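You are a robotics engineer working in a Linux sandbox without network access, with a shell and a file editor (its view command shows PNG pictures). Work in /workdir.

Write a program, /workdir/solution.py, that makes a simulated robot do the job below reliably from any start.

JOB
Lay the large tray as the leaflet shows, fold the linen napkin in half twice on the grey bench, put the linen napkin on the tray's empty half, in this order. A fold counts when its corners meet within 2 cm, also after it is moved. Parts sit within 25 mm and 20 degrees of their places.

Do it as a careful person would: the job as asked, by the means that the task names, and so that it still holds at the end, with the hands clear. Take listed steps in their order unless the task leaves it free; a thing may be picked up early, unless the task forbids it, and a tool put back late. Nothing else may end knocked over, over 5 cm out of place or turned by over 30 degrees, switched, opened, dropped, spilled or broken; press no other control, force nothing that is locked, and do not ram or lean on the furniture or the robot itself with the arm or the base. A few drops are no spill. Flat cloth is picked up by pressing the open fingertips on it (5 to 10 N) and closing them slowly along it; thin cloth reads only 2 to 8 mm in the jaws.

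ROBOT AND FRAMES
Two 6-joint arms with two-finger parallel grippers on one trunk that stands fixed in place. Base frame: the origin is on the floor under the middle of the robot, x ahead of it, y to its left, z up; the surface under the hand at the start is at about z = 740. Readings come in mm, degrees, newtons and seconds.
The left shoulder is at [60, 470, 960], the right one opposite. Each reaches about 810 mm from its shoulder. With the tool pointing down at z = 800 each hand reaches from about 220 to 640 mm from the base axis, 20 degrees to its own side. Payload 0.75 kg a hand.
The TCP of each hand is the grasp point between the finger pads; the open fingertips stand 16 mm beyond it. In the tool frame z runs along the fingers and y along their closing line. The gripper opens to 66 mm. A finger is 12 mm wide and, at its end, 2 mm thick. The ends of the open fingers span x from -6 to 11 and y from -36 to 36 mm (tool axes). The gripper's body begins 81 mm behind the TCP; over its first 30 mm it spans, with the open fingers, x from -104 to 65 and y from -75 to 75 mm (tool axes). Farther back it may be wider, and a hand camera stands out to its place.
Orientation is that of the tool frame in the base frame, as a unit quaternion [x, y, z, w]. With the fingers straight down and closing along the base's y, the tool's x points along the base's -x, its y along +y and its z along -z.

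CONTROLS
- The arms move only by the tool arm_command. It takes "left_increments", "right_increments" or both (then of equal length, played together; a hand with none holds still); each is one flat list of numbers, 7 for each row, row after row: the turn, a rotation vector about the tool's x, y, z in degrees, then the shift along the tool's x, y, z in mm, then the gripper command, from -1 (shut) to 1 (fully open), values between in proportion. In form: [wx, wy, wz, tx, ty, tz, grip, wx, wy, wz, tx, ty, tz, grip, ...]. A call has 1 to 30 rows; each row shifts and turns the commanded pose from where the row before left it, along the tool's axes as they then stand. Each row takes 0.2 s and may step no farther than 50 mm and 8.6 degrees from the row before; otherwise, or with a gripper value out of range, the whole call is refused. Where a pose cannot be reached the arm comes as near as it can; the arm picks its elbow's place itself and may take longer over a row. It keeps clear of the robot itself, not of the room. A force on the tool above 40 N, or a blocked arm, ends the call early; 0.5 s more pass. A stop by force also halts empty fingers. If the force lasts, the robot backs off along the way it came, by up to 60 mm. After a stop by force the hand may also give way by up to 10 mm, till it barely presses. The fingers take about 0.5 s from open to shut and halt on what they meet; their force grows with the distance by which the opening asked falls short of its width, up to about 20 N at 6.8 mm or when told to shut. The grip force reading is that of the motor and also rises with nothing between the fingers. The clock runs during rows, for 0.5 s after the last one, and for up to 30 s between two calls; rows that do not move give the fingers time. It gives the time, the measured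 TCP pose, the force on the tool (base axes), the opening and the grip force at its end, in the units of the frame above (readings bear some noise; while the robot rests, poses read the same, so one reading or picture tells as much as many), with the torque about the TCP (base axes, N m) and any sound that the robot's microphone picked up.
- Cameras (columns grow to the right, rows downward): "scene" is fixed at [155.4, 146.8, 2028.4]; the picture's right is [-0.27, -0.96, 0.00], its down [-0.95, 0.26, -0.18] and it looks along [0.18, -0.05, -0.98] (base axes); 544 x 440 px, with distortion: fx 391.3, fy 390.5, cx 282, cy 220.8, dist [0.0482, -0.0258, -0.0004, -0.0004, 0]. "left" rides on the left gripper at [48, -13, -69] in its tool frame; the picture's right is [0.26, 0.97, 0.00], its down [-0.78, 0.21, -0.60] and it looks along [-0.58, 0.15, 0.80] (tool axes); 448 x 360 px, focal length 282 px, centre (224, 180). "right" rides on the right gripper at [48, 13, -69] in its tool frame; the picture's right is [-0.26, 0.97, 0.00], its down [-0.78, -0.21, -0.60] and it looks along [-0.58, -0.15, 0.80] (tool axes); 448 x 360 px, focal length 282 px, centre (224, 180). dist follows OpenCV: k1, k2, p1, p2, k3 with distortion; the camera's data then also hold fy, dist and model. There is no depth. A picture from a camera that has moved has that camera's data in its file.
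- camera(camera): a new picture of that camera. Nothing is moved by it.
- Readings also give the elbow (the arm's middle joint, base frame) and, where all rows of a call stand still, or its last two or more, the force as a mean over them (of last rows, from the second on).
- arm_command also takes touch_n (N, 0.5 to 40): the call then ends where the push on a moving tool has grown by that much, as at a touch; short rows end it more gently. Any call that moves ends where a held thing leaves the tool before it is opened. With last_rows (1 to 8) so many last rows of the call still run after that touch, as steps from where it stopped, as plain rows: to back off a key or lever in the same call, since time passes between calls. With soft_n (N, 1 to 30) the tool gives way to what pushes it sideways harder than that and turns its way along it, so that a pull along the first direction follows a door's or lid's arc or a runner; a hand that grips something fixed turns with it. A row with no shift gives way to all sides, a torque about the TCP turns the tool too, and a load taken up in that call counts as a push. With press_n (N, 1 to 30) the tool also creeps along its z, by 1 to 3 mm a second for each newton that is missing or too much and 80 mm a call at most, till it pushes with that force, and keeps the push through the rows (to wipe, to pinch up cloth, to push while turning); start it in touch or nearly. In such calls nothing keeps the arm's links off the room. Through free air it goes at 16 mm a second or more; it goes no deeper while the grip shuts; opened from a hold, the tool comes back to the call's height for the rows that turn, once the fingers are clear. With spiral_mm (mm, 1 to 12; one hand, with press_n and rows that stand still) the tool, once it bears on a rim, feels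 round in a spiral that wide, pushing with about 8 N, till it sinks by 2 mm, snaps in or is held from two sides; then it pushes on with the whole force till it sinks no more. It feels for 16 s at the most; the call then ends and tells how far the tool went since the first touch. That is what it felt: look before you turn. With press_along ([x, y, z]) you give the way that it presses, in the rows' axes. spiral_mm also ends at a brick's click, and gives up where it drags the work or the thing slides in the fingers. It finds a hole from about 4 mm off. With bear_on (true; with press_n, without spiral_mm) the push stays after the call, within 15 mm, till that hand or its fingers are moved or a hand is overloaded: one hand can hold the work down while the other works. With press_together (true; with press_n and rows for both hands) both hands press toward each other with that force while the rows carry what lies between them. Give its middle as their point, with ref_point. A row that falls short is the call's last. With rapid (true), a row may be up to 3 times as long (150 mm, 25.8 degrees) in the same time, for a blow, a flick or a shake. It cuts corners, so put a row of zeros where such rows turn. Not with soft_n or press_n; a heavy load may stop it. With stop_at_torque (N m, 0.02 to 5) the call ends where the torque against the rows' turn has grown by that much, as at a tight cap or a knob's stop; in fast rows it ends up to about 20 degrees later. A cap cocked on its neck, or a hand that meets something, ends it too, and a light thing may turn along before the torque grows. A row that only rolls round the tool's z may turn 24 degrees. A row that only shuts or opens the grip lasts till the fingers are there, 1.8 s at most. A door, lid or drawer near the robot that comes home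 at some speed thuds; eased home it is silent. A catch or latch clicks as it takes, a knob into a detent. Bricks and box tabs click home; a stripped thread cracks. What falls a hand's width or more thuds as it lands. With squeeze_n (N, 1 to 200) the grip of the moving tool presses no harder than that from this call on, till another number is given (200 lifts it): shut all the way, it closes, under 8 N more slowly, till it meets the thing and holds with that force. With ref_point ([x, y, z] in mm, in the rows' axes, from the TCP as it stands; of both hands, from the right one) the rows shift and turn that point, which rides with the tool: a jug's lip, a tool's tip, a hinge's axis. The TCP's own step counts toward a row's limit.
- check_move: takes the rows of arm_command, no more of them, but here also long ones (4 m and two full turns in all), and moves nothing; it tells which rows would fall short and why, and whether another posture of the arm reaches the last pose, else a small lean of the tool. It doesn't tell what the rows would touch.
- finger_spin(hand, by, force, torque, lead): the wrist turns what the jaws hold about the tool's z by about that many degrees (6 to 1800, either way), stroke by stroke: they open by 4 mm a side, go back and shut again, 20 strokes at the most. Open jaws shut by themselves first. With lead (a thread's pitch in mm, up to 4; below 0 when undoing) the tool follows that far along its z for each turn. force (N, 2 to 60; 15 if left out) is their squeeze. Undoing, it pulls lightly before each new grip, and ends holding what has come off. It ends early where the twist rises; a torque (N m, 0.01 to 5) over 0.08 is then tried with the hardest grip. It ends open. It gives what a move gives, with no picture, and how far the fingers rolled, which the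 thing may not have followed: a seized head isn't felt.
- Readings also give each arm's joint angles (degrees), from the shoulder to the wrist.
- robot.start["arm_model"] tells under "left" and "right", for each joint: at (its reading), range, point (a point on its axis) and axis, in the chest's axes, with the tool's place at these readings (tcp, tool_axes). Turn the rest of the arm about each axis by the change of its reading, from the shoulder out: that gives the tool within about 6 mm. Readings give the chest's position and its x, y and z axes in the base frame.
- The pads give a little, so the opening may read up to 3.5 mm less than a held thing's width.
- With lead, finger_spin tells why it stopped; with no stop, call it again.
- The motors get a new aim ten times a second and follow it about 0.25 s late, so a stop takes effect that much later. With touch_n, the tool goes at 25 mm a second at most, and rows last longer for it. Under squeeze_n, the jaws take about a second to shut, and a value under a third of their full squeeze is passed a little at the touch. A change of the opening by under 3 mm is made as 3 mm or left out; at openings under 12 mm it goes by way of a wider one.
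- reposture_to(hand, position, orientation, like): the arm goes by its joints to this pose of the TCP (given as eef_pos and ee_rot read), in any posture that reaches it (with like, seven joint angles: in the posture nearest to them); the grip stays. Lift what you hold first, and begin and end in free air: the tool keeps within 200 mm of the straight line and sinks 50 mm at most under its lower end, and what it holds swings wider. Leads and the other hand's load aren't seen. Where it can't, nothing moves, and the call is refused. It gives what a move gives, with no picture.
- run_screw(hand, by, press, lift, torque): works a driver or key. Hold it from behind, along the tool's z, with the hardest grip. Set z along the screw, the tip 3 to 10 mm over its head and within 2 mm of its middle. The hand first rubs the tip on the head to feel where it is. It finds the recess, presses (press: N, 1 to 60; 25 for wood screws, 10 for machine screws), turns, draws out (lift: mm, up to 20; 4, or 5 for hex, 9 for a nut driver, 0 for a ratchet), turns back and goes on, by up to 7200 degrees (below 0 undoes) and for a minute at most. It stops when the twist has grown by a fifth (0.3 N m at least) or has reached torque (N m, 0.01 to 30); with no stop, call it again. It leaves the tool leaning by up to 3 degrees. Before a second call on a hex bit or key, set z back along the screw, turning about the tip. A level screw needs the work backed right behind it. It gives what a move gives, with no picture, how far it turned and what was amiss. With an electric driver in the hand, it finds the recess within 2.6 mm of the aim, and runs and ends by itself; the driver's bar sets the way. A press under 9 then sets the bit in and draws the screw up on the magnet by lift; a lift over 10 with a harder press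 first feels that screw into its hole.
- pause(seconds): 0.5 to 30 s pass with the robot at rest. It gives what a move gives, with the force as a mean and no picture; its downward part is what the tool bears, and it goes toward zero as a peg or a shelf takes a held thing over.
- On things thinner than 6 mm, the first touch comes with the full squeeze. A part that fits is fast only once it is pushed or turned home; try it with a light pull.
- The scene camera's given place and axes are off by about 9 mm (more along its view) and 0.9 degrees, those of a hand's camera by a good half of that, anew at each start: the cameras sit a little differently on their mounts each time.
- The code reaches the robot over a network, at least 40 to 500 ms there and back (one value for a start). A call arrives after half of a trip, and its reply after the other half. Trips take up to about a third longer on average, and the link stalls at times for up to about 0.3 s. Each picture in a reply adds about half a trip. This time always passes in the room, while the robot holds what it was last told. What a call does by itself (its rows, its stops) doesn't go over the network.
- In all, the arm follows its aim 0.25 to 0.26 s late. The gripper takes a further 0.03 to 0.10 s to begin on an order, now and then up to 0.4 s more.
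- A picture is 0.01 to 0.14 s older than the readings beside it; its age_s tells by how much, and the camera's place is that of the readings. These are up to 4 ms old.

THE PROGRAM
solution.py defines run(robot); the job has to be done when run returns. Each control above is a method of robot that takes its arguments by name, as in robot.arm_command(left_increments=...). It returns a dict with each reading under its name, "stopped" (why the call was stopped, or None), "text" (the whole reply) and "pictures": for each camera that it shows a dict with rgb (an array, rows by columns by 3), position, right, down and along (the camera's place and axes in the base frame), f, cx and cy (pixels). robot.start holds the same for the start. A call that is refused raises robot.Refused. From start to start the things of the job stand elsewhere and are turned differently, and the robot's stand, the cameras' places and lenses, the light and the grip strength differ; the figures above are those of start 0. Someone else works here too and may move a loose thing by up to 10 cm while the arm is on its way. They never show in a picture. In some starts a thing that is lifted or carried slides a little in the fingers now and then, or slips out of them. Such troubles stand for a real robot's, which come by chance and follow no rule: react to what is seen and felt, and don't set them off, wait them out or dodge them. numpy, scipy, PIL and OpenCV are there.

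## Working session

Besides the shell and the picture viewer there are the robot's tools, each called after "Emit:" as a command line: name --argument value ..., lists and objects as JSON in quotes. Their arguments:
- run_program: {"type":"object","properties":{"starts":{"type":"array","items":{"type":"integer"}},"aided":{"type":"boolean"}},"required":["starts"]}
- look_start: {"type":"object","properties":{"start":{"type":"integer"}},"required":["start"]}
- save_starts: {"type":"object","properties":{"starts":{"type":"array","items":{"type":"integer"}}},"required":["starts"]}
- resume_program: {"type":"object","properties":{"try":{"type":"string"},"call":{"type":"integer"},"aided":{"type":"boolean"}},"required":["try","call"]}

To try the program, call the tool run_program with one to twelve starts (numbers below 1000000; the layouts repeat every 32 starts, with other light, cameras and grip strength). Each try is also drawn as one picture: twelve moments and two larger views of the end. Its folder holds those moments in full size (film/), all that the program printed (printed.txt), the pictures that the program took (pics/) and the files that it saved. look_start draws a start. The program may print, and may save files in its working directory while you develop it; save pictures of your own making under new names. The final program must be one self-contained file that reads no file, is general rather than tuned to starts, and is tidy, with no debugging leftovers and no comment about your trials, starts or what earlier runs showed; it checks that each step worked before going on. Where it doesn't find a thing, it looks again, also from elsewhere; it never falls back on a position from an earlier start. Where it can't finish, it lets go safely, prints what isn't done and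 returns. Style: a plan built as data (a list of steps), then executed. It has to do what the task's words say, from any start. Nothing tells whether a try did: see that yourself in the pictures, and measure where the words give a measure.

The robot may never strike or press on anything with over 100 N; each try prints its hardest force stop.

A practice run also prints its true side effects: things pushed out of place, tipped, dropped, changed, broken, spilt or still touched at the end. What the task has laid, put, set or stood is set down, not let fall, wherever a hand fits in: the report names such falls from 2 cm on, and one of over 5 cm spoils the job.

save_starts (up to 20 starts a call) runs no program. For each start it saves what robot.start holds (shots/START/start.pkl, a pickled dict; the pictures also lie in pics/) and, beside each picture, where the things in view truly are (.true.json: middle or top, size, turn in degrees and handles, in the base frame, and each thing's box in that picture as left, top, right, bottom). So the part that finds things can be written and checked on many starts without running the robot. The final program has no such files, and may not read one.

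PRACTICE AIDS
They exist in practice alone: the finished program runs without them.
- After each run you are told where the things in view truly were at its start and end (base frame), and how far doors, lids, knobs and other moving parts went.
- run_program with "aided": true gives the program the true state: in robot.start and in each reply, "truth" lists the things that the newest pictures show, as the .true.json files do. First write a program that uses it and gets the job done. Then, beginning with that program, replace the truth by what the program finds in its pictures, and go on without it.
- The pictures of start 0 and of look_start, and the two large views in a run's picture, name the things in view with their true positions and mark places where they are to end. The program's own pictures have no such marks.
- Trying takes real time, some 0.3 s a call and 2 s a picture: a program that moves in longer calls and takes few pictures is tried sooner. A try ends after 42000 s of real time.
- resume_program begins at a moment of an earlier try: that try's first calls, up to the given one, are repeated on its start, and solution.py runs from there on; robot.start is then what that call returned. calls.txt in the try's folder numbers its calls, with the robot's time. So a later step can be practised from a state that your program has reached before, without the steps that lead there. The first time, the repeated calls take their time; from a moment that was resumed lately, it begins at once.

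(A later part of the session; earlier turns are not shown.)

```bash
cd /workdir && cat mk.sh && wc -l src/*.py && cat src/a_base.py
```

```text
#!/bin/bash
# mk.sh [exp.py]  -> solution.py with logging;  mk.sh final -> tidy file
cd /workdir
if [ "$1" = final ]; then cat $(ls src/*.py | grep -v zdev) | grep -v '# dev$' > solution.py
else cat src/*.py ${1:-/dev/null} > solution.py; fi
python3 -c "import ast;ast.parse(open('solution.py').read())"
  366 src/a_base.py
  108 src/b_see.py
  263 src/c_things.py
  220 src/d_table.py
  139 src/e_dishes.py
  347 src/f_cloth.py
   71 src/f_zdev.py
  119 src/g_plan.py
 1633 total
import copy

import cv2
import numpy as np
from scipy import ndimage
from scipy.optimize import least_squares
from scipy.spatial.distance import pdist
from scipy.spatial.transform import Rotation

X, Y, Z = np.eye(3)
BENCH_Z = 740.0
NAPKIN_SIDE = 280.0
TIP = 16.0
FRICTION = np.array([0.15, 0.9, 0.42, 0.15, 0.2, 0.12])
STIFFNESS = np.array([2.5, 3.4, 4.8, 2.0, 3.0, 2.0])
ENOUGH = 9.0


class Trouble(Exception):
    """A step cannot go on as planned."""


def vec(*values):
    return np.array(values, float)


def unit(v):
    return v / np.linalg.norm(v, axis=-1, keepdims=True)


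def spin(axis, degrees):
    """Rotation matrices about a unit axis; both may be arrays."""
    cross = np.cross(np.eye(3), axis[..., None, :])
    angle = np.radians(degrees)[..., None, None]
    return np.eye(3) + np.sin(angle) * cross + (1 - np.cos(angle)) * (cross @ cross)


def turn(rotation_vector):
    return Rotation.from_rotvec(np.radians(rotation_vector)).as_matrix()


def turn_of(matrix):
    return np.degrees(Rotation.from_matrix(matrix).as_rotvec())


def heading(v):
    return np.degrees(np.arctan2(v[..., 1], v[..., 0]))


def polar(degrees):
    a = np.radians(degrees)
    return np.stack([np.cos(a), np.sin(a), np.zeros_like(a)], -1)


def wrap(degrees, period=360.0):
    return (degrees + period / 2) % period - period / 2


def at_height(point, z):
    return point * (X + Y) + Z * z


def gap(a, b):
    """Distance as seen from above."""
    return np.linalg.norm((a - b)[..., :2], axis=-1)


def tool(yaw, pitch=0.0, roll=0.0):
    """Fingers down, swung by pitch toward the heading yaw, then rolled about themselves."""
    return spin(Z, yaw) @ spin(Y, 180 - pitch) @ spin(Z, roll)


def combos(*ranges):
    """Every combination of the values, as one flat array for each range."""
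    return [v.ravel() for v in np.meshgrid(*[np.array(r, float) for r in ranges], indexing="ij")]


def row_count(start, end, step, swing):
    shift, angle = np.linalg.norm(end[0] - start[0]), np.linalg.norm(turn_of(start[1].T @ end[1]))
    return int(np.ceil(max(shift / step, angle / swing, 1)))


def between(start, end, count):
    """Evenly spaced poses after the start, up to the end."""
    whole = turn_of(start[1].T @ end[1])
    return [(start[0] + (end[0] - start[0]) * t, start[1] @ turn(whole * t)) for t in np.arange(1, count + 1) / count]


class View:
    """A picture together with its camera's lens and place."""

    def __init__(self, picture):
        self.rgb = np.asarray(picture["rgb"], np.float32)
        self.origin = np.array(picture["position"], float)
        u, _, vt = np.linalg.svd(np.column_stack([picture["right"], picture["down"], picture["along"]]))
        self.axes = u @ vt
        self.lens = np.array([[picture["f"], 0, picture["cx"] - 0.5],
                              [0, picture.get("fy", picture["f"]), picture["cy"] - 0.5], [0, 0, 1.0]])
        self.distortion = np.array(picture.get("dist", np.zeros(5)), float)
        self.colours = colours(self.rgb)

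    def placed(self, origin, axes):
        view = copy.copy(self)
        view.origin, view.axes = origin, axes
        return view

    def shifted(self, change):
        return self.placed(self.origin + change[:3], turn(change[3:6]) @ self.axes)

    def project(self, points):
        q = (points - self.origin) @ self.axes
        depth = np.maximum(q[..., 2], 1.0)
        x, y = q[..., 0] / depth, q[..., 1] / depth
        k1, k2, p1, p2, k3 = self.distortion
        r = np.minimum(x * x + y * y, 1.5)
        scale = 1 + r * (k1 + r * (k2 + r * k3))
        u = x * scale + 2 * p1 * x * y + p2 * (r + 2 * x * x)
        v = y * scale + 2 * p2 * x * y + p1 * (r + 2 * y * y)
        return np.stack([u, v], -1) * self.lens.diagonal()[:2] + self.lens[:2, 2]

    def rays(self, pixels):
        pixels = np.asarray(pixels, float)
        flat = cv2.undistortPoints(pixels.reshape(-1, 1, 2), self.lens, self.distortion).reshape(pixels.shape)
        return np.concatenate([flat, np.ones(pixels.shape[:-1] + (1,))], -1) @ self.axes.T

    def onto(self, pixels, z):
        rays = self.rays(pixels)
        return self.origin + rays * ((z - self.origin[2]) / rays[..., 2:])


def sample(image, pixels):
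    """The image's values at the pixels; NaN outside of it."""
    flat = np.clip(pixels, -9999, 9999).astype(np.float32).reshape(-1, 1, 2)
    values = [cv2.remap(image.astype(np.float32), part, None, cv2.INTER_LINEAR, borderValue=(np.nan,) * 3)
              for part in np.array_split(flat, len(flat) // 30000 + 1)]
    return np.concatenate(values).reshape(pixels.shape[:-1] + image.shape[2:])


class Block:
    """An upright box with rounded corners that the hands keep away from."""

    def __init__(self, centre, yaw, size, top, radius=0.0, hollow=False):
        self.centre, self.axes, self.top, self.radius = centre, spin(Z, yaw), top, radius
        self.half, self.hollow = np.array(size) / 2 - radius, hollow

    def beside(self, points):
        """Distance as seen from above; below 0 inside."""
        dx, dy = points[..., 0] - self.centre[0], points[..., 1] - self.centre[1]
        u, v = (np.abs(dx * self.axes[0, k] + dy * self.axes[1, k]) - self.half[k] for k in (0, 1))
        return np.sqrt(np.maximum(u, 0) ** 2 + np.maximum(v, 0) ** 2) + np.minimum(np.maximum(u, v), 0) - self.radius

    def distance(self, points):
        return np.maximum(self.beside(points), points[..., 2] - self.top)


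PLATFORM = Block(vec(-115, 0, 0), 0, (600, 1300), 842)


def hull(position, axes, opening=66.0):
    """Points on the outside of a hand: both fingers first, then the body, the camera and the wrist."""
    fingers = [(x * (1 + back / 50), side * (opening / 2 + 3 + min(back / 2, 40)), TIP - back)
               for back in (0, 20, 45, 70) for x in (-6, 11) for side in (-1, 1)]
    rail = [(x, y, z) for x in (-30, 30) for y in (-75, -40, 0, 40, 75) for z in (-81, -115)]
    cameras = [(x, y, z) for x, front in ((65, -62), (-65, -81), (-104, -81)) for y in (-30, 0, 30) for z in (front, -140)]
    wrist = [(x, y, -200) for x in (-45, 45) for y in (-45, 45)]
    return position[..., None, :] + np.array(fingers + rail + cameras + wrist) @ np.swapaxes(axes, -1, -2)


def clearance(position, axes, blocks, opening=66.0):
    """How near a hand at these poses comes to the blocks; the fingers may reach the bench and into hollow blocks."""
    points = hull(position, axes, opening)
    middle, lowest = points.mean(-2), points[..., 2].min(-1)
    gaps = np.array(points[..., 16:, 2].min(-1) - BENCH_Z)
    for block in (PLATFORM, *blocks):
        near = (block.beside(middle) < 200) & (lowest < block.top + 40)
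        gaps[near] = np.minimum(gaps[near], block.distance(points[near][:, 16 * block.hollow:]).min(-1))
    return gaps


def ease(arm, position, axes, blocks, opening=66.0):
    """How comfortably poses are reached, in degrees of slack or halves of millimetres of spare room."""
    return np.minimum(arm.slack(position, axes), clearance(position, axes, blocks, opening) / 2)


class Arm:
    """One arm: its kinematics, its calibration, what it was told and what it reads."""

    def __init__(self, name, start):
        self.name = name
        self.side = 1.0 if name == "left" else -1.0
        model = start["arm_model"][name]
        points = np.array(model["point"])
        self.shoulder = points[1] + start["chest position"]
        upper = points[3] - points[1]
        self.upper = np.linalg.norm(upper)
        self.forearm = np.linalg.norm(points[5] - points[3])
        self.hand = np.linalg.norm(model["tcp"] - points[5])
        self.bend = np.degrees(np.arctan2(upper @ np.cross(model["axis"][1], Z), upper[2])) - model["at"][1]
        self.limits = np.delete(model["range"], 2, axis=0)
        self.errors, self.lean, self.push = np.zeros(12), np.zeros(6), 0.0
        self.read(start)
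        self.aim, self.grip = self.reading, 1.0
        camera = View(start["pictures"][name])
        self.mount = self.reading[1].T @ (camera.origin - self.reading[0]), self.reading[1].T @ camera.axes

    def read(self, reply):
        name = self.name
        self.reading = np.array(reply[name + "_eef_pos"], float), Rotation.from_quat(reply[name + "_ee_rot"]).as_matrix()
        self.angles = np.delete(reply[name + "_joint angles"], 2)
        self.width, self.grip_force = reply[name + "_width"], reply[name + "_finger_force"]
        self.force = np.array(reply.get(name + "_mean force", reply[name + "_contact_force"]))

    def pose_at(self, q):
        """The tool's position and axes at these joint angles."""
        q = np.moveaxis(q, -1, 0)
        swing = spin(Z, -self.side * q[0])
        upper, forearm = swing @ spin(Y, q[1] + self.bend), swing @ spin(Y, q[1] + q[2])
        axes = forearm @ spin(Z, -self.side * q[3]) @ spin(Y, q[4]) @ spin(Z, -self.side * q[5])
        return self.shoulder + upper[..., 2] * self.upper + forearm[..., 2] * self.forearm + axes[..., 2] * self.hand, axes

    def joints(self, position, axes):
        """Joint angles for tool poses; too far away, those of the arm stretched out toward them."""
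        wrist = position - self.hand * axes[..., 2] - self.shoulder
        span, swing = np.linalg.norm(wrist, axis=-1), heading(wrist)
        lean = np.degrees(np.arccos(wrist[..., 2] / span))

        def corner(near, far):
            return np.degrees(np.arccos(np.clip((near ** 2 + span ** 2 - far ** 2) / (2 * near * span), -1, 1)))
        up, fore = lean - corner(self.upper, self.forearm), lean + corner(self.forearm, self.upper)
        m = np.swapaxes(spin(Z, swing) @ spin(Y, fore), -1, -2) @ axes
        pitch = np.degrees(np.arccos(np.clip(m[..., 2, 2], -1, 1)))
        roll = heading(m[..., 2, :] * vec(-1, 1, 0))
        return np.stack([-self.side * swing, up - self.bend, fore - up + self.bend,
                         -self.side * heading(m[..., 2]), pitch, -self.side * roll], -1)

    def slack(self, position, axes):
        """Degrees left to the nearest joint limit or singular posture at these poses; below 0 out of reach."""
        q = self.joints(position, axes) - self.errors[:6]
        singular = np.stack([(q[..., 2] - self.bend - 12) / 2, q[..., 4] - 8, 120 - abs(q[..., 3])], -1)
        return np.concatenate([q - self.limits[:, 0], self.limits[:, 1] - q, singular], -1).min(-1)

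    def corrected(self, pose, q, offsets):
        """The pose to which the joint offsets move a pose that is read at the angles q."""
        p0, axes0 = self.pose_at(q)
        p1, axes1 = self.pose_at(q + offsets)
        return pose[0] + p1 - p0, axes1 @ axes0.T @ pose[1]

    @property
    def pose(self):
        """Where the tool really is."""
        return self.corrected(self.reading, self.angles, self.errors[:6])

    def aim_for(self, q):
        """The aim that brings the joints to rest at the readings q, against their friction, pushing down as set."""
        levers = (self.pose_at(q)[0] - self.pose_at(q + np.eye(6))[0])[:, 2] / np.radians(1000)
        return self.pose_at(q + self.lean * FRICTION + self.push * levers / STIFFNESS)

    def aims_along(self, poses):
        """The present aim, then those that take the tool through the poses."""
        aims, before = [self.aim], self.joints(*self.reading)
        for pose in poses:
            q = self.joints(*pose) - self.errors[:6]
            self.lean = np.clip(self.lean + wrap(q - before) / 0.15, -1, 1)
            aims.append(self.aim_for(q))
            before = q
        return aims

    def settle(self):
        """Reckons the present aim from where the arm has come to rest."""
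        self.aim = self.aim_for(self.joints(*self.reading))

    def mounted(self, view, errors):
        """The view of the hand's camera in the tool frame."""
        return view.placed(self.mount[0] + errors[6:9], turn(errors[9:12]) @ self.mount[1])

    def calibrated(self, view, q, errors):
        """The view of the hand's camera, put where it really was."""
        axes = view.axes @ self.mount[1].T
        position, axes = self.corrected((view.origin - axes @ self.mount[0], axes), q, errors[:6])
        view = self.mounted(view, errors)
        return view.placed(position + axes @ view.origin, axes @ view.axes)


class Rig:
    """Both arms and the cameras, driven in calibrated base coordinates."""

    def __init__(self, robot):
        self.robot = robot
        self.left, self.right = Arm("left", robot.start), Arm("right", robot.start)
        self.arms = self.left, self.right
        self.scene_error = np.zeros(6)
        self.reply = robot.start  # dev

    def other(self, arm):
        return self.left if arm is self.right else self.right

    def send(self, rows, **options):
        """Plays rows of (position, axes, grip) as the arms' aims; returns why it stopped, if it did."""
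        for first in range(0, len(next(iter(rows.values()))), 30):
            increments = {}
            for arm, poses in rows.items():
                numbers = []
                for position, axes, grip in poses[first:first + 30]:
                    numbers += [*turn_of(arm.aim[1].T @ axes), *(arm.aim[1].T @ (position - arm.aim[0])), grip]
                    arm.aim, arm.grip = (position, axes), grip
                increments[arm.name + "_increments"] = [round(float(n), 5) for n in numbers]
            reply = self.robot.arm_command(**increments, **options)
            self.reply = reply  # dev
            for arm in self.arms:
                arm.read(reply)
            stopped = reply["stopped"] or next((key for key in reply if "out of reach" in key), None)
            if stopped:
                for arm in rows:
                    arm.aim = arm.reading
                return stopped
        return None

    def follow(self, paths, step=30.0, swing=6.0, rest=1, touching=False, **options):
        """Moves the arms together through their lists of (position, axes), at most step mm and swing degrees a row."""
        poses = {arm: [arm.pose] for arm in paths}
        for k in range(len(next(iter(paths.values())))):
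            legs = {arm: (poses[arm][-1], path[k]) for arm, path in paths.items()}
            count = max(row_count(*leg, step, swing) for leg in legs.values())
            for arm, leg in legs.items():
                poses[arm] += between(*leg, count)
        aims = {arm: arm.aims_along(poses[arm][1:]) for arm in paths}
        rows = {arm: [] for arm in paths}
        for k in range(1, len(next(iter(aims.values())))):
            count = max(row_count(aims[arm][k - 1], aims[arm][k], 48, 8.3) for arm in paths)
            for arm in paths:
                rows[arm] += [(*pose, arm.grip) for pose in between(aims[arm][k - 1], aims[arm][k], count)]
        stopped = self.send({arm: rows[arm] + rows[arm][-1:] * rest for arm in paths}, **options)
        if rest and not touching:
            for arm in paths:
                arm.settle()
        return stopped

    def move(self, arm, position, axes=None, **options):
        return self.follow({arm: [(position, arm.pose[1] if axes is None else axes)]}, **options)

    def travel(self, goals, blocks=(), rest=1):
        """Swings the hands through free air to these poses, arching over what is in the way."""
        t = np.linspace(0, 1, 13)[1:, None]
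        arches = np.sqrt(4 * t * (1 - t)) * vec(0, -1, 0, 0, 0, 0) * vec(0, 6, 12, 20, 30)[:, None, None]
        paths = {}
        for arm, goal in goals.items():
            start, end = arm.joints(*arm.pose), arm.joints(*goal)
            positions, axes = arm.pose_at(start + (end - start) * t + arches)
            room = np.minimum(clearance(positions, axes, blocks), positions[..., 2] - BENCH_Z - TIP)[:, :-1].min(1)
            best = np.argmax(np.minimum(room, 35) - np.arange(len(room)))
            paths[arm] = list(zip(positions[best], axes[best]))
        return self.follow(paths, step=45.0, swing=8.0, rest=rest)

    def jaws(self, arms, *widths, rest=2, **options):
        """Takes the fingers through these openings in mm, one a row."""
        grips = [np.clip(width / 33.0 - 1, -1, 1) for width in (*widths, *widths[-1:] * rest)]
        return self.send({arm: [(*arm.aim, grip) for grip in grips] for arm in arms}, **options)

    def picture(self, name):
        return View(self.robot.camera(camera=name)["pictures"][name])

    def look(self, arm=None):
        """A new calibrated view from a hand's camera, or from the scene camera."""
        if arm is None:
            return self.picture("scene").shifted(self.scene_error)
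        return arm.calibrated(self.picture(arm.name), arm.angles, arm.errors)
```

```bash
cd /workdir && cat src/c_things.py
```

```text
def in_frame(poses, centre, yaw):
    """Takes poses from the own frame of a thing at this place into the base frame."""
    frame = spin(Z, yaw)
    return centre + (frame @ poses[0][..., None])[..., 0], frame @ poses[1]


def stages(*poses):
    """Joins the hover, near, hold and lifted poses of some holds, which are given by their fingertips."""
    tips, axes = (np.stack(np.broadcast_arrays(*part), 1) for part in zip(*poses))
    return tips - axes[..., 2] * TIP, axes


class Thing:
    """Something on the bench: the middle of its foot and its heading, once it has been seen."""

    centre, yaw, rounding, hollow, symmetry, least = None, 0.0, 0.0, False, 180, 0.4
    distance, pitches, slop, dock, touch, free_turn = 280, (0, -15, 15), 2.5, 0, 24, 0

    def find(self, view, around, reach):
        """Score, foot and heading of what looks most like the thing within reach of a point."""
        return fit(view, self.edges(), grid(around, reach, self.step, around[2]), np.array(self.yaws, float), self.step, self.slop)

    def see(self, view, around, reach, level):
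        """Takes the thing's place from a view, if it shows clearly there; level gives the height that it stands on."""
        score, centre, yaw = self.find(view, at_height(around, level(around)), reach)
        note("see", self.name, score, centre, yaw)  # dev
        if score < self.least:
            return False
        if level(centre) != centre[2]:
            _, centre, yaw = self.find(view, at_height(centre, level(centre)), 2 * self.step)
        self.centre = centre
        if len(self.yaws) > 1:
            self.yaw += wrap(yaw - self.yaw, self.symmetry)
        return True

    def still_there(self, view):
        score, centre, _ = self.find(view, self.centre, 115)
        note("hover", self.name, score, centre - self.centre if score else None)  # dev
        return score > 0.08 and gap(centre, self.centre) < 9

    def sits(self, goal, yaw, leeway):
        askew = abs(wrap(self.yaw - yaw, self.symmetry))
        note("bring", self.name, self.centre, self.yaw, "goal", goal, "off", gap(self.centre, goal), askew)  # dev
        return gap(self.centre, goal) < self.tolerance + leeway and askew <= max(11 + leeway, self.free_turn)

    def blocks(self):
        return [Block(self.centre, self.yaw, self.size, self.centre[2] + self.height, self.rounding, self.hollow)]


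class Leaflet(Thing):
    name, size, height, step, yaws, least = "leaflet", (195, 420), 265, 16, range(-24, 25, 4), 0.36
    distance, pitches, slop = 520, (25, 10, 35), 14

    def edges(self):
        """A white sheet that leans back and shows six pictures of the tray."""
        face, foot = spin(Y, -63.0), -X * self.size[0] / 2

        def patch(up, left, height, width, count):
            return sides(foot + (rectangle(height, width) + vec(up, left, 0)) @ face.T, count, face[:, 2])
        pictures = [patch(up, left, 56, 112, 2) for up in (62, 185) for left in (-135, 0, 135)]
        return [(*patch(148, 0, 297, 420, 8), "light", 1), (*map(np.concatenate, zip(*pictures)), "wood", 3)]

    def blocks(self):
        return [Block(self.centre + polar(self.yaw) * 17 * k, self.yaw, (195 - 34 * k, 420), BENCH_Z + 67 * (k + 1)) for k in range(4)]


class Tray(Thing):
    name, size, height, rounding, hollow, floor = "tray", (266, 381), 16, 70, True, 8
    step, yaws, distance = 14, range(-90, 90, 6), 400

    def edges(self):
        quarter = vec((132, 35, 15), (128, 110, 15), (120, 137, 15), (95, 158, 15), (80, 178, 15), (55, 188, 15))
        half = np.r_[quarter, quarter[::-1] * vec(-1, 1, 1)]
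        return [(*sides(np.r_[half, half * vec(-1, -1, 1)], 2), "wood", 1)]

    def spot(self, right, back):
        """A point on the tray's floor, given from its middle."""
        return self.centre + spin(Z, self.yaw) @ vec(back, -right, self.floor)


class Saucer(Thing):
    name, size, height, rounding, well = "saucer", (153, 153), 21, 76, 7
    step, yaws, symmetry, free_turn, least, distance = 10, [0], 30, 180, 0.35, 300
    opening, parting, squeeze, widths, tolerance, girth = 30, 24, 200, (1, 16), 11, 76

    def edges(self):
        return [(*circle(74, 20), "green", 1)]

    def holds(self, laid=False):
        """One finger slides in under the rim; once lifted, the hand swings down so that the saucer hangs level."""
        around, roll, pitch = combos(range(0, 360, 15), (-90, 90), (50, 42))
        out, axes = polar(around), tool(around + 180, pitch, roll)
        tips = out * 64 + Z * 5.2 + tool(around + 180, pitch + 90)[..., 2] * self.opening / 2
        return stages((tips + out * 50 + Z * 55, axes), (tips + out * 17 + Z * (11 if laid else 3), axes), (tips, axes),
                      (tips + Z * 42, tool(around + 180, 64, roll))), (pitch - 50) / 4


class Cup(Thing):
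    name, size, height, rounding = "cup", (104, 104), 63, 52
    step, yaws, symmetry, least, pitches = 6, [0], 360, 0.38, (-12, 18, 0)
    opening, parting, squeeze, widths, tolerance, girth, touch = 36, 24, 200, (1, 12), 9, 56, 8

    def edges(self):
        return [(*circle(50, 62.5), "line", 4), (*circle(52, 61), "light", 1), (*circle(52, 61), "green", -1)]

    def see(self, view, *where):
        """The cup counts as seen only with its handle, whose heading is the cup's."""
        if not super().see(view, *where):
            return False
        yaws, bow = np.arange(0, 360.0, 2), np.radians(np.arange(-90, 91, 15))
        ring = np.c_[68 + 13 * np.cos(bow), 0 * bow, 37 + 14 * np.sin(bow)]
        points = [self.centre + ring @ np.swapaxes(spin(Z, yaws + aside), 1, 2) for aside in (0, -16, 16)]
        scores = sum(contrast(view, "green", points[0], beside).mean(1) for beside in points[1:]) / 2
        scores = ndimage.gaussian_filter1d(scores, 1.5, mode="wrap")
        note("handle", scores.max(), wrap(yaws[scores.argmax()]))  # dev
        if scores.max() > 0.28:
            self.yaw = wrap(yaws[scores.argmax()])
        return scores.max() > 0.28

    def blocks(self):
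        return [*super().blocks(), Block(self.centre + polar(self.yaw) * 65, self.yaw, (40, 14), self.centre[2] + 56, 7)]

    def holds(self, laid=False):
        """The wall is pinched just under the rim, away from the handle."""
        around, roll, skew = combos(range(45, 316, 15), (-90, 90), (-66, -52, -36, -18, 0, 18, 36, 52, 66))
        axes, steep = (tool(around + 180, 13, roll) @ spin(Y, angle) for angle in (skew, np.clip(skew, -36, 36)))
        tips = polar(around) * 47.5 + Z * 55 + axes[..., 2] * TIP
        return stages((tips - steep[..., 2] * 75, axes), (tips - steep[..., 2] * 32, axes), (tips, axes),
                      (tips + Z * (68 if laid else 46), axes)), -np.abs(skew) / 18


class Holder(Thing):
    name, size, height = "sugar holder", (40, 64), 24


class Sachet(Thing):
    """Its heading runs through its face while it stands in the holder, and along its length once it lies."""

    name, standing = "sugar sachet", True
    step, yaws, least, distance, pitches = 6, range(-90, 90, 12), 0.45, 260, (5, 20, -10)
    opening, parting, squeeze, widths, tolerance, girth, dock = 66, 58, 5, (42, 54), 13, 44, 35

    def __init__(self, holder):
        self.holder = holder

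    size = property(lambda self: (6, 50) if self.standing else (72, 50))
    height = property(lambda self: 77 if self.standing else 5)
    hollow = property(lambda self: not self.standing)

    def edges(self):
        if not self.standing:
            return [(*sides(rectangle(*self.size, 3), 8), "maroon", 1)]
        points, outs = sides(vec((0, -25, 24), (0, 25, 24), (0, 25, 77), (0, -25, 77)), 8, X)
        return [(points[12:28], outs[12:28], "maroon", 2), (*sides(rectangle(*self.holder.size, 8), 5), "green", 1)]

    def see(self, view, around, reach, level):
        """It is looked for as it was last known, standing or lying, and then the other way."""
        for _ in range(2):
            if super().see(view, around, reach, level):
                if self.standing:
                    self.holder.centre, self.holder.yaw = self.centre, self.yaw
                return True
            self.standing = not self.standing
        return False

    def holds(self, laid=False):
        """It is held by its side edges near one end, so that it can swing flat between the fingertips."""
        end, roll, pitch, skew, lean = combos((0, 180), (0, 180), range(5, 56, 10), (0, -10, 10, -20, 20), (25, 35))
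        if self.standing and not laid:
            axes = spin(X, skew) @ tool(end, pitch, roll)
            tips, lift = Z * (63 - np.abs(skew[:, None]) * 0.4) + axes[..., 2] * 6, 42
        else:
            axes = tool(end, -lean, roll)
            tips, lift = polar(end) * 20 + Z * 4.5, 50
        fingers = axes[..., 2]
        liking = -np.abs(pitch + lean - 70) / 20 - np.abs(skew) / 5
        return stages((tips - fingers * 75, axes), (tips - fingers * 30, axes), (tips, axes), (tips + Z * lift, axes)), liking


class Napkin(Thing):
    """Its own y points to an open edge; once it is folded twice, its own x points to the second crease."""

    name, size, height, folds, slides = "napkin", (NAPKIN_SIDE, NAPKIN_SIDE), 8, 0, 0
    step, least, slop, distance, pitches = 12, 0.5, 7, 400, (-15, 0, -15)
    sizes = [size], [(NAPKIN_SIDE, 122), (NAPKIN_SIDE, 100)], [(124, 124), (102, 124), (124, 102), (102, 102)]

    symmetry = property(lambda self: 180 if self.folds == 1 else 90)
    yaws = property(lambda self: self.yaw + np.arange(-self.symmetry / 2, self.symmetry / 2, 5))

    def edges(self):
        return [(*sides(rectangle(*self.size, 1), 12), "cloth", 1)]

    def outline(self, centre, yaw):
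        """The corners of the napkin's ideal shape at a place."""
        return centre + rectangle(*self.size, 0.5 + self.folds) @ spin(Z, yaw).T

    @staticmethod
    def brightness(view):
        return np.exp(view.colours["cloth"] / 4)

    def see(self, view, *where):
        """It is looked for in narrower sizes too, since the creases take up more or less of the cloth."""
        for self.size in self.sizes[self.folds]:
            if super().see(view, *where) and self.measure(view):
                return True
        return False

    def measure(self, view):
        """Finds the corners that it really has, its rim where that lies flat and the middles of two opposite sides."""
        corners = ideal = self.outline(self.centre, self.yaw)
        for reach in (14, 7, 4):
            points, outs = sides(corners, 20)
            trace = Trace(view, self.brightness(view), points, np.cross(Z, outs), reach * view.lens[0, 0] / self.distance)
            rim = view.onto(trace.pixels, ideal[0, 2])

            def moved(x):
                return ideal + np.c_[x.reshape(4, 2), np.zeros(4)]

            def misfit(x):
                points, outs = sides(moved(x), 20)
                return np.r_[((points - rim) * outs).sum(1)[trace.good], x / 30, (pdist(moved(x)) - pdist(ideal)) / 12]
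            corners = moved(least_squares(misfit, (corners - ideal)[:, :2].ravel(), loss="soft_l1").x)
        to_creases = ((corners[3] - rim) @ polar(self.yaw + vec(-90, 0)).T)[:, :self.folds]
        flat = trace.good & (to_creases > 42).all(1)
        self.corners, self.rim, self.tangents = corners, rim[flat], np.cross(Z, outs)[flat]
        if self.folds == 2:
            self.centre, self.yaw = at_height(corners.mean(0), self.centre[2]), heading(corners[3] - corners[1]) + 45
        self.waist = np.median(np.where(trace.good[:, None], rim, points).reshape(4, 20, 3)[::2, 7:13], axis=1)
        note("corners", corners[:, :2].round(1).tolist(), trace.good.reshape(4, -1).sum(1))  # dev
        return trace.good.reshape(4, -1).sum(1).min() > 4 and flat.sum() > 9

    def as_seen(self, view, point):
        """Where a hand that has this view finds a point of the napkin; None if the napkin no longer lies there."""
        shifted, trace = register(view, self.brightness(view), self.rim, self.tangents, 10, (20, 20, 3, 0.05, 0.05, 0.5))
        seen = at_height(view.origin + view.axes @ shifted.axes.T @ (point - shifted.origin), point[2])
        note("as seen", seen - point, int(trace.good.sum()), len(self.rim))  # dev
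        return seen if trace.good.sum() > 9 and gap(seen, point) < 7 else None

    def tips(self, view):
        """The two corners of the layers that lie farthest apart, or None: the outline shows some, the stripes the top one."""
        corner, outward = self.corners[1], polar(self.yaw + 135)
        points = grid(corner, 64, 0.5, corner[2] - 1).reshape(257, 257, 3)
        rgb = sample(cv2.GaussianBlur(view.rgb, (0, 0), 0.6) + 0 * view.colours["light"][..., None], view.project(points))
        white, red = rgb.min(2), np.log((rgb[..., 0] + 4) / (rgb[..., 1] + 4))
        beside, shown, near = self.blocks()[0].beside(points), np.isfinite(white), gap(points, corner) < 54
        inside, outside = shown & (beside < -8), shown & near & (beside > 12)
        if min(inside.sum(), outside.sum()) < 500 or shown[gap(points, corner) < 34].mean() < 0.97:
            return None
        bright = white > (np.median(white[inside]) + np.percentile(white[outside], 75)) / 2
        parts = ndimage.label(near & bright)[0]
        cloth = ndimage.binary_fill_holes(closed(parts == np.bincount(parts.ravel(), parts.ravel() > 0).argmax(), 7))
        share = ndimage.gaussian_filter(np.where(shown, cloth, np.nan), 6, truncate=2)
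        tips = points[cloth & (share < 0.425) & (gap(points, corner) < 36)]
        inside &= ndimage.binary_erosion(closed(bright, 15), iterations=12, border_value=1)
        parts = ndimage.label(inside & (red > np.percentile(red[inside], (50, 98)).mean()) if inside.any() else inside)[0]
        stripes = points[(parts > 0) & (np.bincount(parts.ravel())[parts] > 200)]
        if not len(tips) or not len(stripes):
            return None
        tips = np.r_[tips[tips @ outward > np.max(tips @ outward) - 13], [stripes[np.argmax(stripes @ outward)] + outward * 30.5]]
        self.dbg = tips[-1]  # dev
        return tips[list(np.unravel_index(gap(tips[:, None], tips).argmax(), (len(tips),) * 2))]
```

```bash
cd /workdir && cat src/f_cloth.py
```

```text
def tip_pose(point, axes):
    """The tool pose that puts the fingertips' lowest corners on cloth lying at the point."""
    corner = np.clip(axes[..., 2, :1] * -60, -6, 6)
    return point - axes[..., 0] * corner - axes[..., 2] * (TIP + 1.5), axes


def tip_of(pose):
    return pose[0] - tip_pose(np.zeros(3), pose[1])[0]


def leaning(direction, degrees):
    """The turn that moves a hand's body toward the direction."""
    return spin(np.cross(Z, direction), degrees)


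def press(rig, poses, force):
    """Presses the fingertips on at the poses, tilted just as these say."""
    for push in (1.0, force):
        for arm in poses:
            arm.push = push
        rig.follow({arm: [pose] for arm, pose in poses.items()}, step=3, touching=True)
    for _ in range(3):
        tilts = {arm: np.degrees(axes[2, 1] - arm.pose[1][2, 1]) for arm, (_, axes) in poses.items()}
        note("tilts", np.array(list(tilts.values())).round(2).tolist())  # dev
        if max(map(abs, tilts.values())) < 0.25:
            break
        rows = {}
        for arm, tilt in tilts.items():
            position, axes = arm.aim
            turned = leaning(unit(at_height(axes[:, 1], 0)), -tilt - 0.1 * np.sign(tilt) if abs(tilt) > 0.15 else 0) @ axes
            rows[arm] = [(position + (axes - turned)[:, 2] * TIP, turned, arm.grip)] * 2
        rig.send(rows)


def close_slowly(rig, poses, opening, drift):
    """Shuts the pressed fingers; the hands drift by this vector for each millimetre that they close."""
    widths, rows = (opening, *np.arange(opening - 4, 12, -4), 0, 0, 0), {}
    for arm, (position, axes) in poses.items():
        pressed, first, *aims = arm.aims_along([(position + drift * (opening - width), axes) for width in widths])
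        rows[arm] = [(pressed[0] + aim[0] - first[0], pressed[1] @ first[1].T @ aim[1], width / 33 - 1) for aim, width in zip(aims, widths[1:])]
    return rig.send(rows)


def hold_above(rig, poses, height, step):
    for arm in poses:
        arm.push = 0.0
    return rig.follow({arm: [(p + Z * height, axes)] for arm, (p, axes) in poses.items()}, step=step)


def descend(rig, poses, opening):
    for arm in poses:
        arm.grip = opening / 33 - 1
    for height, step in ((30, 20), (12, 8), (5, 5)):
        hold_above(rig, poses, height, step)
    note("above", *[(tip_of(arm.pose) - tip_of(pose)) for arm, pose in poses.items()])  # dev


def holds_cloth(arm):
    return 0.7 < arm.width < 10


def pinch(rig, poses, opening, force, drift=np.zeros(3)):
    """Presses the open fingertips on the cloth and closes them slowly along it; tells whether all hands hold it."""
    descend(rig, poses, opening)
    for _ in range(3):
        press(rig, poses, force)
        before = {arm: arm.pose for arm in poses}  # dev
        if not close_slowly(rig, poses, opening, drift):
            break
        closed = opening - min(arm.width for arm in poses)
        poses, opening = {arm: (p + drift * closed, axes) for arm, (p, axes) in poses.items()}, opening - closed
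        for arm in poses:
            arm.grip = opening / 33 - 1
    note_pinch(rig, poses, before); snap(rig, "pinch", *[arm.name for arm in poses]); cloth(rig, "pinch")  # dev
    for arm in poses:
        arm.push = 0.0
    return all(map(holds_cloth, poses))


def release(rig, poses):
    """Puts pinched cloth back where it was taken up, and lets go of it."""
    if any(arm.grip < -0.9 for arm in poses):
        hold_above(rig, poses, 5, 12)
        rig.jaws(poses, 16)
        hold_above(rig, poses, 50, 10)


def hover(table, poses):
    """Takes the hands to where their cameras look down on their poses on the napkin."""
    rig, napkin = table.rig, table.napkin
    table.park(*[arm for arm in rig.arms if arm not in poses])
    for arm in sorted(poses, key=lambda arm: gap(arm.pose[0], napkin.centre)):
        position, axes = poses[arm]
        backward = unit(at_height(axes[:, 0], 0))
        shifts = np.linspace(1, 0, 8)[:, None] * np.clip(100 - (position - napkin.centre) @ backward, 0, 70)
        spots, arm.grip = position + Z * 130 + backward * shifts, 1.0
        rig.travel({arm: (spots[np.minimum(arm.slack(spots, axes), 2).argmax()], axes)}, table.blocks(), rest=3)


def take_aim(table, poses, sure):
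    """The poses on the napkin, corrected by what each hand sees from above them; None if the napkin has moved."""
    hover(table, poses)
    corrected = {}
    for arm, (position, axes) in poses.items():
        TAG[0] = "hover napkin"  # dev
        tip = tip_of((position, axes))
        seen = table.napkin.as_seen(table.rig.look(arm), tip)
        if seen is None and not sure:
            return None
        corrected[arm] = position if seen is None else position + seen - tip, axes
    return corrected


class Fold:
    """A fold that both hands make: they pinch up its line near both ends, let the halves hang and lay them down."""

    def __init__(self, half, inset, opening, biases, low, taut, lays):
        """The lays are the ranges of x, y and heading at which the line may end, and of how far it trails till there."""
        self.half = self.widest = half
        self.inset, self.opening, self.biases, self.low, self.taut = inset, opening, biases, low, taut
        self.lays = np.transpose(combos(*lays))
        self.ridge = opening / 2
        self.drop = NAPKIN_SIDE / 2 - self.ridge - 5

    @property
    def pitches(self):
        """The pitches toward each other at which the hands do not meet."""
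        pitches = np.arange(-8.0, 49, 4)
        return pitches[hull(*tip_pose(np.zeros(3), tool(0, pitches)))[..., 0].max(-1) < self.half - 6]

    def pose(self, arm, middle, angle, pitch, lean=0.0, half=None):
        """A hand's pose at its end of the line, which runs from the right hand toward angle."""
        axes = spin(polar(angle), lean) @ tool(angle + 90 + 90 * arm.side, pitch)
        return tip_pose(middle + polar(angle) * (half or self.half) * arm.side, axes)

    def eases(self, arm, middles, angles, leans, blocks):
        """The ease of each line (first axis) with each pitch (second) and lean (third)."""
        pose = self.pose(arm, middles[:, None, None], angles[:, None, None], self.pitches[:, None], leans)
        return ease(arm, *pose, blocks, self.opening / 2)

    def prospect(self, table, middles, creases):
        """How easily both hands would pinch napkins with these middles whose creases lie toward these headings."""
        return np.min([self.eases(arm, middles, creases + 180, vec(0), table.blocks()).max((1, 2)) for arm in table.rig.arms], axis=0)

    def plan(self, table, following):
        """Sets the line, chooses where to lay the fold down with an eye on the following step, and each hand's tilts."""
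        rig, corners, blocks = table.rig, table.napkin.corners, table.blocks()
        self.angle = heading(corners[0] - corners[1] + corners[3] - corners[2]) + 90
        left, right = (table.napkin.waist - corners[:2].mean(0)) @ polar(self.angle)
        self.half = np.clip((left - right) / 2 - self.inset, 28, self.widest)
        self.middle = at_height(corners[:2].mean(0), BENCH_Z) + polar(self.angle) * (left - self.inset - self.half)
        ends, aheads, runs = at_height(self.lays[:, :3], BENCH_Z), polar(self.lays[:, 2]), self.lays[:, 3:]
        area = np.stack([ends + aheads * forward + np.cross(Z, aheads) * side * (self.half + 16)
                         for forward in np.linspace(15 - runs, self.ridge + 10, 5) for side in np.linspace(-1, 1, 7)], 1)
        inside = np.minimum(area[..., 0] - table.front, PLATFORM.beside(area) - 50)
        free = np.min([inside, *[block.beside(area) for block in blocks]], axis=(0, 2)) > 8
        if not free.any():
            raise Trouble("there is no room to lay the napkin down")
        ends, aheads, runs = ends[free], aheads[free], runs[free]
        angles, tops = wrap(heading(aheads), 180) + 90, ends - aheads * runs + Z * (self.drop + 14)
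        leans = np.arange(-30.0, 31, 10)
        signed = leans * np.sign(aheads[:, :1])
        worst = np.minimum(following.prospect(table, ends - aheads * (NAPKIN_SIDE / 4 - self.ridge), heading(aheads)), ENOUGH)
        score, choices, index = runs[:, 0] / 12, {}, np.arange(len(ends))
        for arm in rig.arms:
            high, *lows = (self.eases(arm, middles, angles, signed[:, None], blocks) * 1.8
                           for middles in (tops, ends + Z * 5, ends + aheads * (self.ridge + 10) + Z * 5))
            first = self.eases(arm, self.middle[None], vec(self.angle), vec(0), blocks)
            each = np.minimum(np.minimum(first, high.max(-1, keepdims=True)), np.minimum(np.minimum(*lows), ENOUGH))
            liking = np.minimum(leans, 21) / 10 - np.abs(self.pitches[:, None] - 14) / 30
            pitch, lean = np.unravel_index((each + liking).reshape(len(ends), -1).argmax(1), liking.shape)
            start = (np.minimum(high[index, pitch], ENOUGH) + leans / 10).argmax(1)
            choices[arm] = np.c_[self.pitches[pitch], signed[index, start], signed[index, lean]]
            worst, score = np.minimum(worst, each[index, pitch, lean]), score + liking[pitch, lean] + leans[start] / 15
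        best = np.argmax(worst + 3 * np.minimum(worst, 4) + score)
        note("plan fold", self.middle, self.angle, "to", ends[best], angles[best], *[choices[arm][best] for arm in rig.arms], "ease", worst[best], "run", runs[best, 0], "half", self.half)  # dev
        if worst[best] < 0:
            raise Trouble("the hands cannot fold the napkin from where it lies")
        self.top, self.end, self.end_angle, self.ahead = tops[best], ends[best], angles[best], aheads[best]
        self.hands = {arm: choices[arm][best] for arm in rig.arms}
        upper_half = spin(Z, self.angle - self.end_angle) @ -self.ahead
        return {arm: self.pose(arm, self.middle + upper_half * bias, self.angle, self.hands[arm][0]) for arm, bias in zip(rig.arms, self.biases)}

    def take(self, rig, poses):
        """Pinches the line and lifts it a little; a hand that comes up empty pinches again, with a smaller opening."""
        empty = poses
        for share in (1, 0.65, 0.8):
            if pinch(rig, empty, self.opening * share, 11):
                hold_above(rig, poses, 25, 10)
            empty = {arm: pose for arm, pose in poses.items() if not holds_cloth(arm)}
            empty = FAKE(self, poses, empty)  # dev
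            if not empty:
                return True
            rig.follow({arm: [(p + Z * (30 if arm in empty else 3), axes)] for arm, (p, axes) in poses.items()}, step=10)
        return False

    def within_reach(self, arm, middle, angle, stage, half):
        """A hand's pose at a stage from 0 (pinch) over 1 (top) to 2 (end), leaning as planned or as its joints allow."""
        (pitch, high, low), changes = self.hands[arm], np.arange(-20.0, 21, 4)
        positions, axes = self.pose(arm, middle, angle, pitch, np.interp(stage, (0, 1, 2), (0, high, low)) + changes, half)
        best = np.argmax(np.minimum(arm.slack(positions, axes), 3) - np.abs(changes) / 10)
        if changes[best]: note("lean changed", arm.name, stage, changes[best], arm.slack(positions, axes)[[5, best]])  # dev
        return positions[best], axes[best]

    def run_through(self, rig, napkin):
        """With the line pinched, lifts it till the halves hang, trails them down on the bench and lets go."""
        tips = [tip_of(arm.pose) for arm in rig.arms]
        middle, half = at_height(np.mean(tips, axis=0), BENCH_Z), gap(*tips) / 2 + self.taut
        angle, up = self.angle + wrap(heading(tips[0] - tips[1]) - self.angle), at_height(middle, self.top[2])
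        top, end, ahead, last = self.top, self.end, self.ahead, self.end_angle

        def go(keys, half=half, **options):
            return rig.follow({arm: [self.within_reach(arm, *key, half) for key in keys] for arm in rig.arms}, **options)
        lift = [(up + (top - up) * t, angle + (last - angle) * t, t) for t in np.linspace(0, 1, 7)]
        if go(lift, step=18, swing=5, rest=2) and all(map(holds_cloth, rig.arms)):
            go(lift[-1:], step=18, swing=5, rest=2)
        note("REL up", *[a.width for a in rig.arms], rig.reply["stopped"])  # dev
        if not all(map(holds_cloth, rig.arms)):
            return False
        snap(rig, "hang", "right")  # dev
        glide = gap(top, end) - self.drop + 30
        down = [(top + ahead * min(glide - 5, 90) - Z * 32, last, 1.2), (top + ahead * glide - Z * 35, last, 1.3),
                (top + ahead * (glide + 37) - Z * 66, last, 1.6), (end - ahead * 8 + Z * (self.low + 5), last, 2),
                (end + Z * self.low, last, 2)]
        if go(down, step=14):
            go(down[-2:], step=14)
        note("REL laid", *[a.width for a in rig.arms], rig.reply["stopped"]); snap(rig, "laid", "right"); cloth(rig, "laid")  # dev
        rig.jaws(rig.arms, 14)
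        go([(end + ahead * (self.ridge + 10) + Z * z, last, 2) for z in (self.low, 40)], step=10, rest=0)
        go([(end + ahead * (self.ridge + 10) + Z * 100, last, 2)], max(half, 100), step=20, rest=0)
        napkin.folds += 1
        napkin.centre, napkin.yaw = end - ahead * (NAPKIN_SIDE / 4 - self.ridge), heading(ahead) + 90 * (2 - napkin.folds)
        return True


class Drag:
    """One hand draws the folded napkin along by its closed corner, so that the layers stay together.

    One fingertip pins all layers down while the other one ploughs the crease up against it."""

    opening, depth, aside = 44, 34, 22

    @staticmethod
    def poses(points, yaws, sides, pitches, leans):
        return tip_pose(points, leaning(polar(yaws), leans) @ tool(yaws + sides, pitches))

    @staticmethod
    def hand(table):
        return min(table.rig.arms, key=lambda arm: gap(arm.shoulder, table.tray.centre))

    def prospect(self, table, middles, creases):
        """How easily napkins with these middles and headings would be taken, even if letting go turns them a little."""
        grips, yaws = middles + spin(Z, creases) @ vec(62, self.aside - 54, 0), creases + 10
        sides, pitches = combos((-90, 90), range(-8, 41, 8))
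        return ease(self.hand(table), *self.poses(grips[:, None], yaws[:, None], sides, pitches, 3), table.blocks(), 30).max(1) + 4

    @staticmethod
    def track(napkin, grip, goal, arrival):
        """Points for the fingertips that leave the napkin's middle at the goal, and how far it has turned at each of them."""
        lead, first = gap(grip, napkin.centre), heading(grip - napkin.centre)
        t = np.linspace(0, 1, 49)[:, None]
        goal = goal + polar(arrival + 95) * 7
        end, span = goal + polar(arrival) * lead, gap(goal, napkin.centre)
        for _ in range(3):
            marks = grip, grip + polar(first) * span * 0.15, end - polar(arrival) * span * 0.6, end
            points = sum(mark * share for mark, share in zip(marks, ((1 - t) ** 3, 3 * t * (1 - t) ** 2, 3 * t * t * (1 - t), t ** 3)))
            middles = [napkin.centre]
            for point in points[1:]:
                middles.append(point + polar(heading(middles[-1] - point)) * lead)
            end = end + at_height(goal - middles[-1], 0)
        turns = np.unwrap(heading(points - middles), period=360) - first
        left = np.cumsum(gap(points[1:], points[:-1])[::-1])[::-1]
        points[:, 2] = np.minimum(grip[2] + (left[0] - np.r_[left, 0]) * 0.8, goal[2] + np.minimum(6 + np.r_[left, 0] * 0.6, 32))
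        return points[::4], turns[::4]

    def plan(self, table, goal):
        """Chooses the track and the hand's tilts along it; to reach far, the hand twists against the crease."""
        arm, napkin, corners, blocks = self.hand(table), table.napkin, table.napkin.corners, table.blocks()
        crease = unit(corners[0] - corners[3])
        grip = corners[3] + crease * self.aside + np.cross(Z, crease) * self.depth
        grip[2] = table.level(napkin, napkin.centre) + 2
        sides, first, last, lean, twist = combos((-90, 90), range(-32, 41, 8), range(-32, 41, 8), (10, 20, 30), (0, -14, -28))
        outward, options = polar(heading(crease) - 90 + twist), []
        for askew in (0, -20, 20):
            points, turns = self.track(napkin, grip, goal, table.tray.yaw - 50 + askew)
            t = np.linspace(0, 1, len(points))[:, None]
            pitches, leans = first + (last - first) * t, 2.5 + (7.5 + twist) * np.minimum(5 * t, 1) + (lean - 10 - twist) * t
            yaws = heading(outward) + turns[:, None] - twist * t
            poses = self.poses(points[:, None] - crease * twist[:, None] / 3, yaws, sides, pitches, leans)
            start = poses[0][0] + outward * self.opening / 2, poses[1][0]
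            smooth = np.abs(np.diff(arm.joints(*poses), axis=0)).max((0, 2)) < 90
            eases = np.where(smooth, np.minimum(ease(arm, *poses, blocks, 30).min(0), ease(arm, *start, blocks)), -99)
            liking = lean / 15 + twist / 7 - np.abs(pitches - 8).mean(0) / 30 - np.abs(last - first) / 25 - abs(askew) / 5
            merits = np.minimum(eases, 6) + 2 * np.minimum(eases, 2) + liking
            best = merits.argmax()
            options.append((merits[best], eases[best], outward[best], list(zip(poses[0][:, best], poses[1][:, best])), yaws[-1, best]))
            note("option", askew, eases[best], sides[best], first[best], last[best], lean[best], twist[best], yaws[-1, best])  # dev
        _, easiest, self.outward, self.path, self.yaw = max(options, key=lambda option: option[0])
        note("option taken", easiest, self.yaw, heading(self.outward) - heading(crease) + 90)  # dev
        if easiest < -1:
            raise Trouble("no hand can draw the napkin onto the tray")
        self.arm, self.goal = arm, goal
        return {arm: (self.path[0][0] + self.outward * self.opening / 2, self.path[0][1])}

    def take(self, rig, poses):
        return pinch(rig, poses, self.opening, 5, -self.outward * 0.55)

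    def run_through(self, rig, napkin):
        arm, (position, axes) = self.arm, self.path[-1]
        stopped = rig.follow({arm: self.path[1:]}, step=16)
        note("REL drawn", arm.width, stopped); snap(rig, "drawn", arm.name); cloth(rig, "drawn")  # dev
        held = holds_cloth(arm) and not stopped
        position, axes = (position, axes) if held else arm.pose
        rig.jaws([arm], 14)
        rig.follow({arm: [(position + polar(self.yaw) * 24 + Z * z, axes) for z in (2, 80)]}, step=10)
        napkin.centre, napkin.yaw = (self.goal, self.yaw) if held else (position - polar(napkin.yaw - 55) * 50, napkin.yaw)
        return held


def corner_hold(table, arms, point, across, pitch=16, offset=np.zeros(3)):
    """A hand and its pose with the fingertips on both sides of the point along the heading across, or that offset from it."""
    askew, sides, pitches = combos(range(-45, 46, 15), (-90, 90), range(-24, 41, 4))
    positions, axes = tip_pose(point, tool(across + askew + sides, pitches))
    positions = positions + axes @ offset
    eases = np.array([np.minimum(ease(arm, positions, axes, table.blocks(), 40), ENOUGH) for arm in arms])
    merits = eases + 3 * np.minimum(eases, 3) - np.abs(pitches - pitch) / 8 - np.abs(askew) / 4
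    hand, best = np.unravel_index(merits.argmax(), merits.shape)
    note("plan corner", arms[hand].name, across, askew[best], sides[best], pitches[best], eases[hand, best])  # dev
    if eases[hand, best] < 0:
        raise Trouble("no hand reaches the napkin's open corner")
    return arms[hand], (positions[best], axes[best])


def slide_together(table, arm, tips):
    """Presses one fingertip on each of two tips of cloth, a little way inward, and slides them toward each other."""
    rig, opening = table.rig, min(gap(*tips) + 8, 60)
    _, pose = corner_hold(table, [arm], tips.mean(0) + polar(table.napkin.yaw - 45) * 6.5, heading(tips[1] - tips[0]))
    table.send(arm, (pose[0] + Z * 60, pose[1]), opening)
    descend(rig, {arm: pose}, opening)
    press(rig, {arm: pose}, 7)
    snap(rig, "slide", arm.name); before = {arm: arm.pose}  # dev
    rig.jaws([arm], *np.linspace(opening, 13.5, int(opening / 4) - 2)[1:])
    note_pinch(rig, {arm: pose}, before); snap(rig, "slid", arm.name)  # dev
    hold_above(rig, {arm: pose}, 40, 8)
    table.napkin.slides += 1
```

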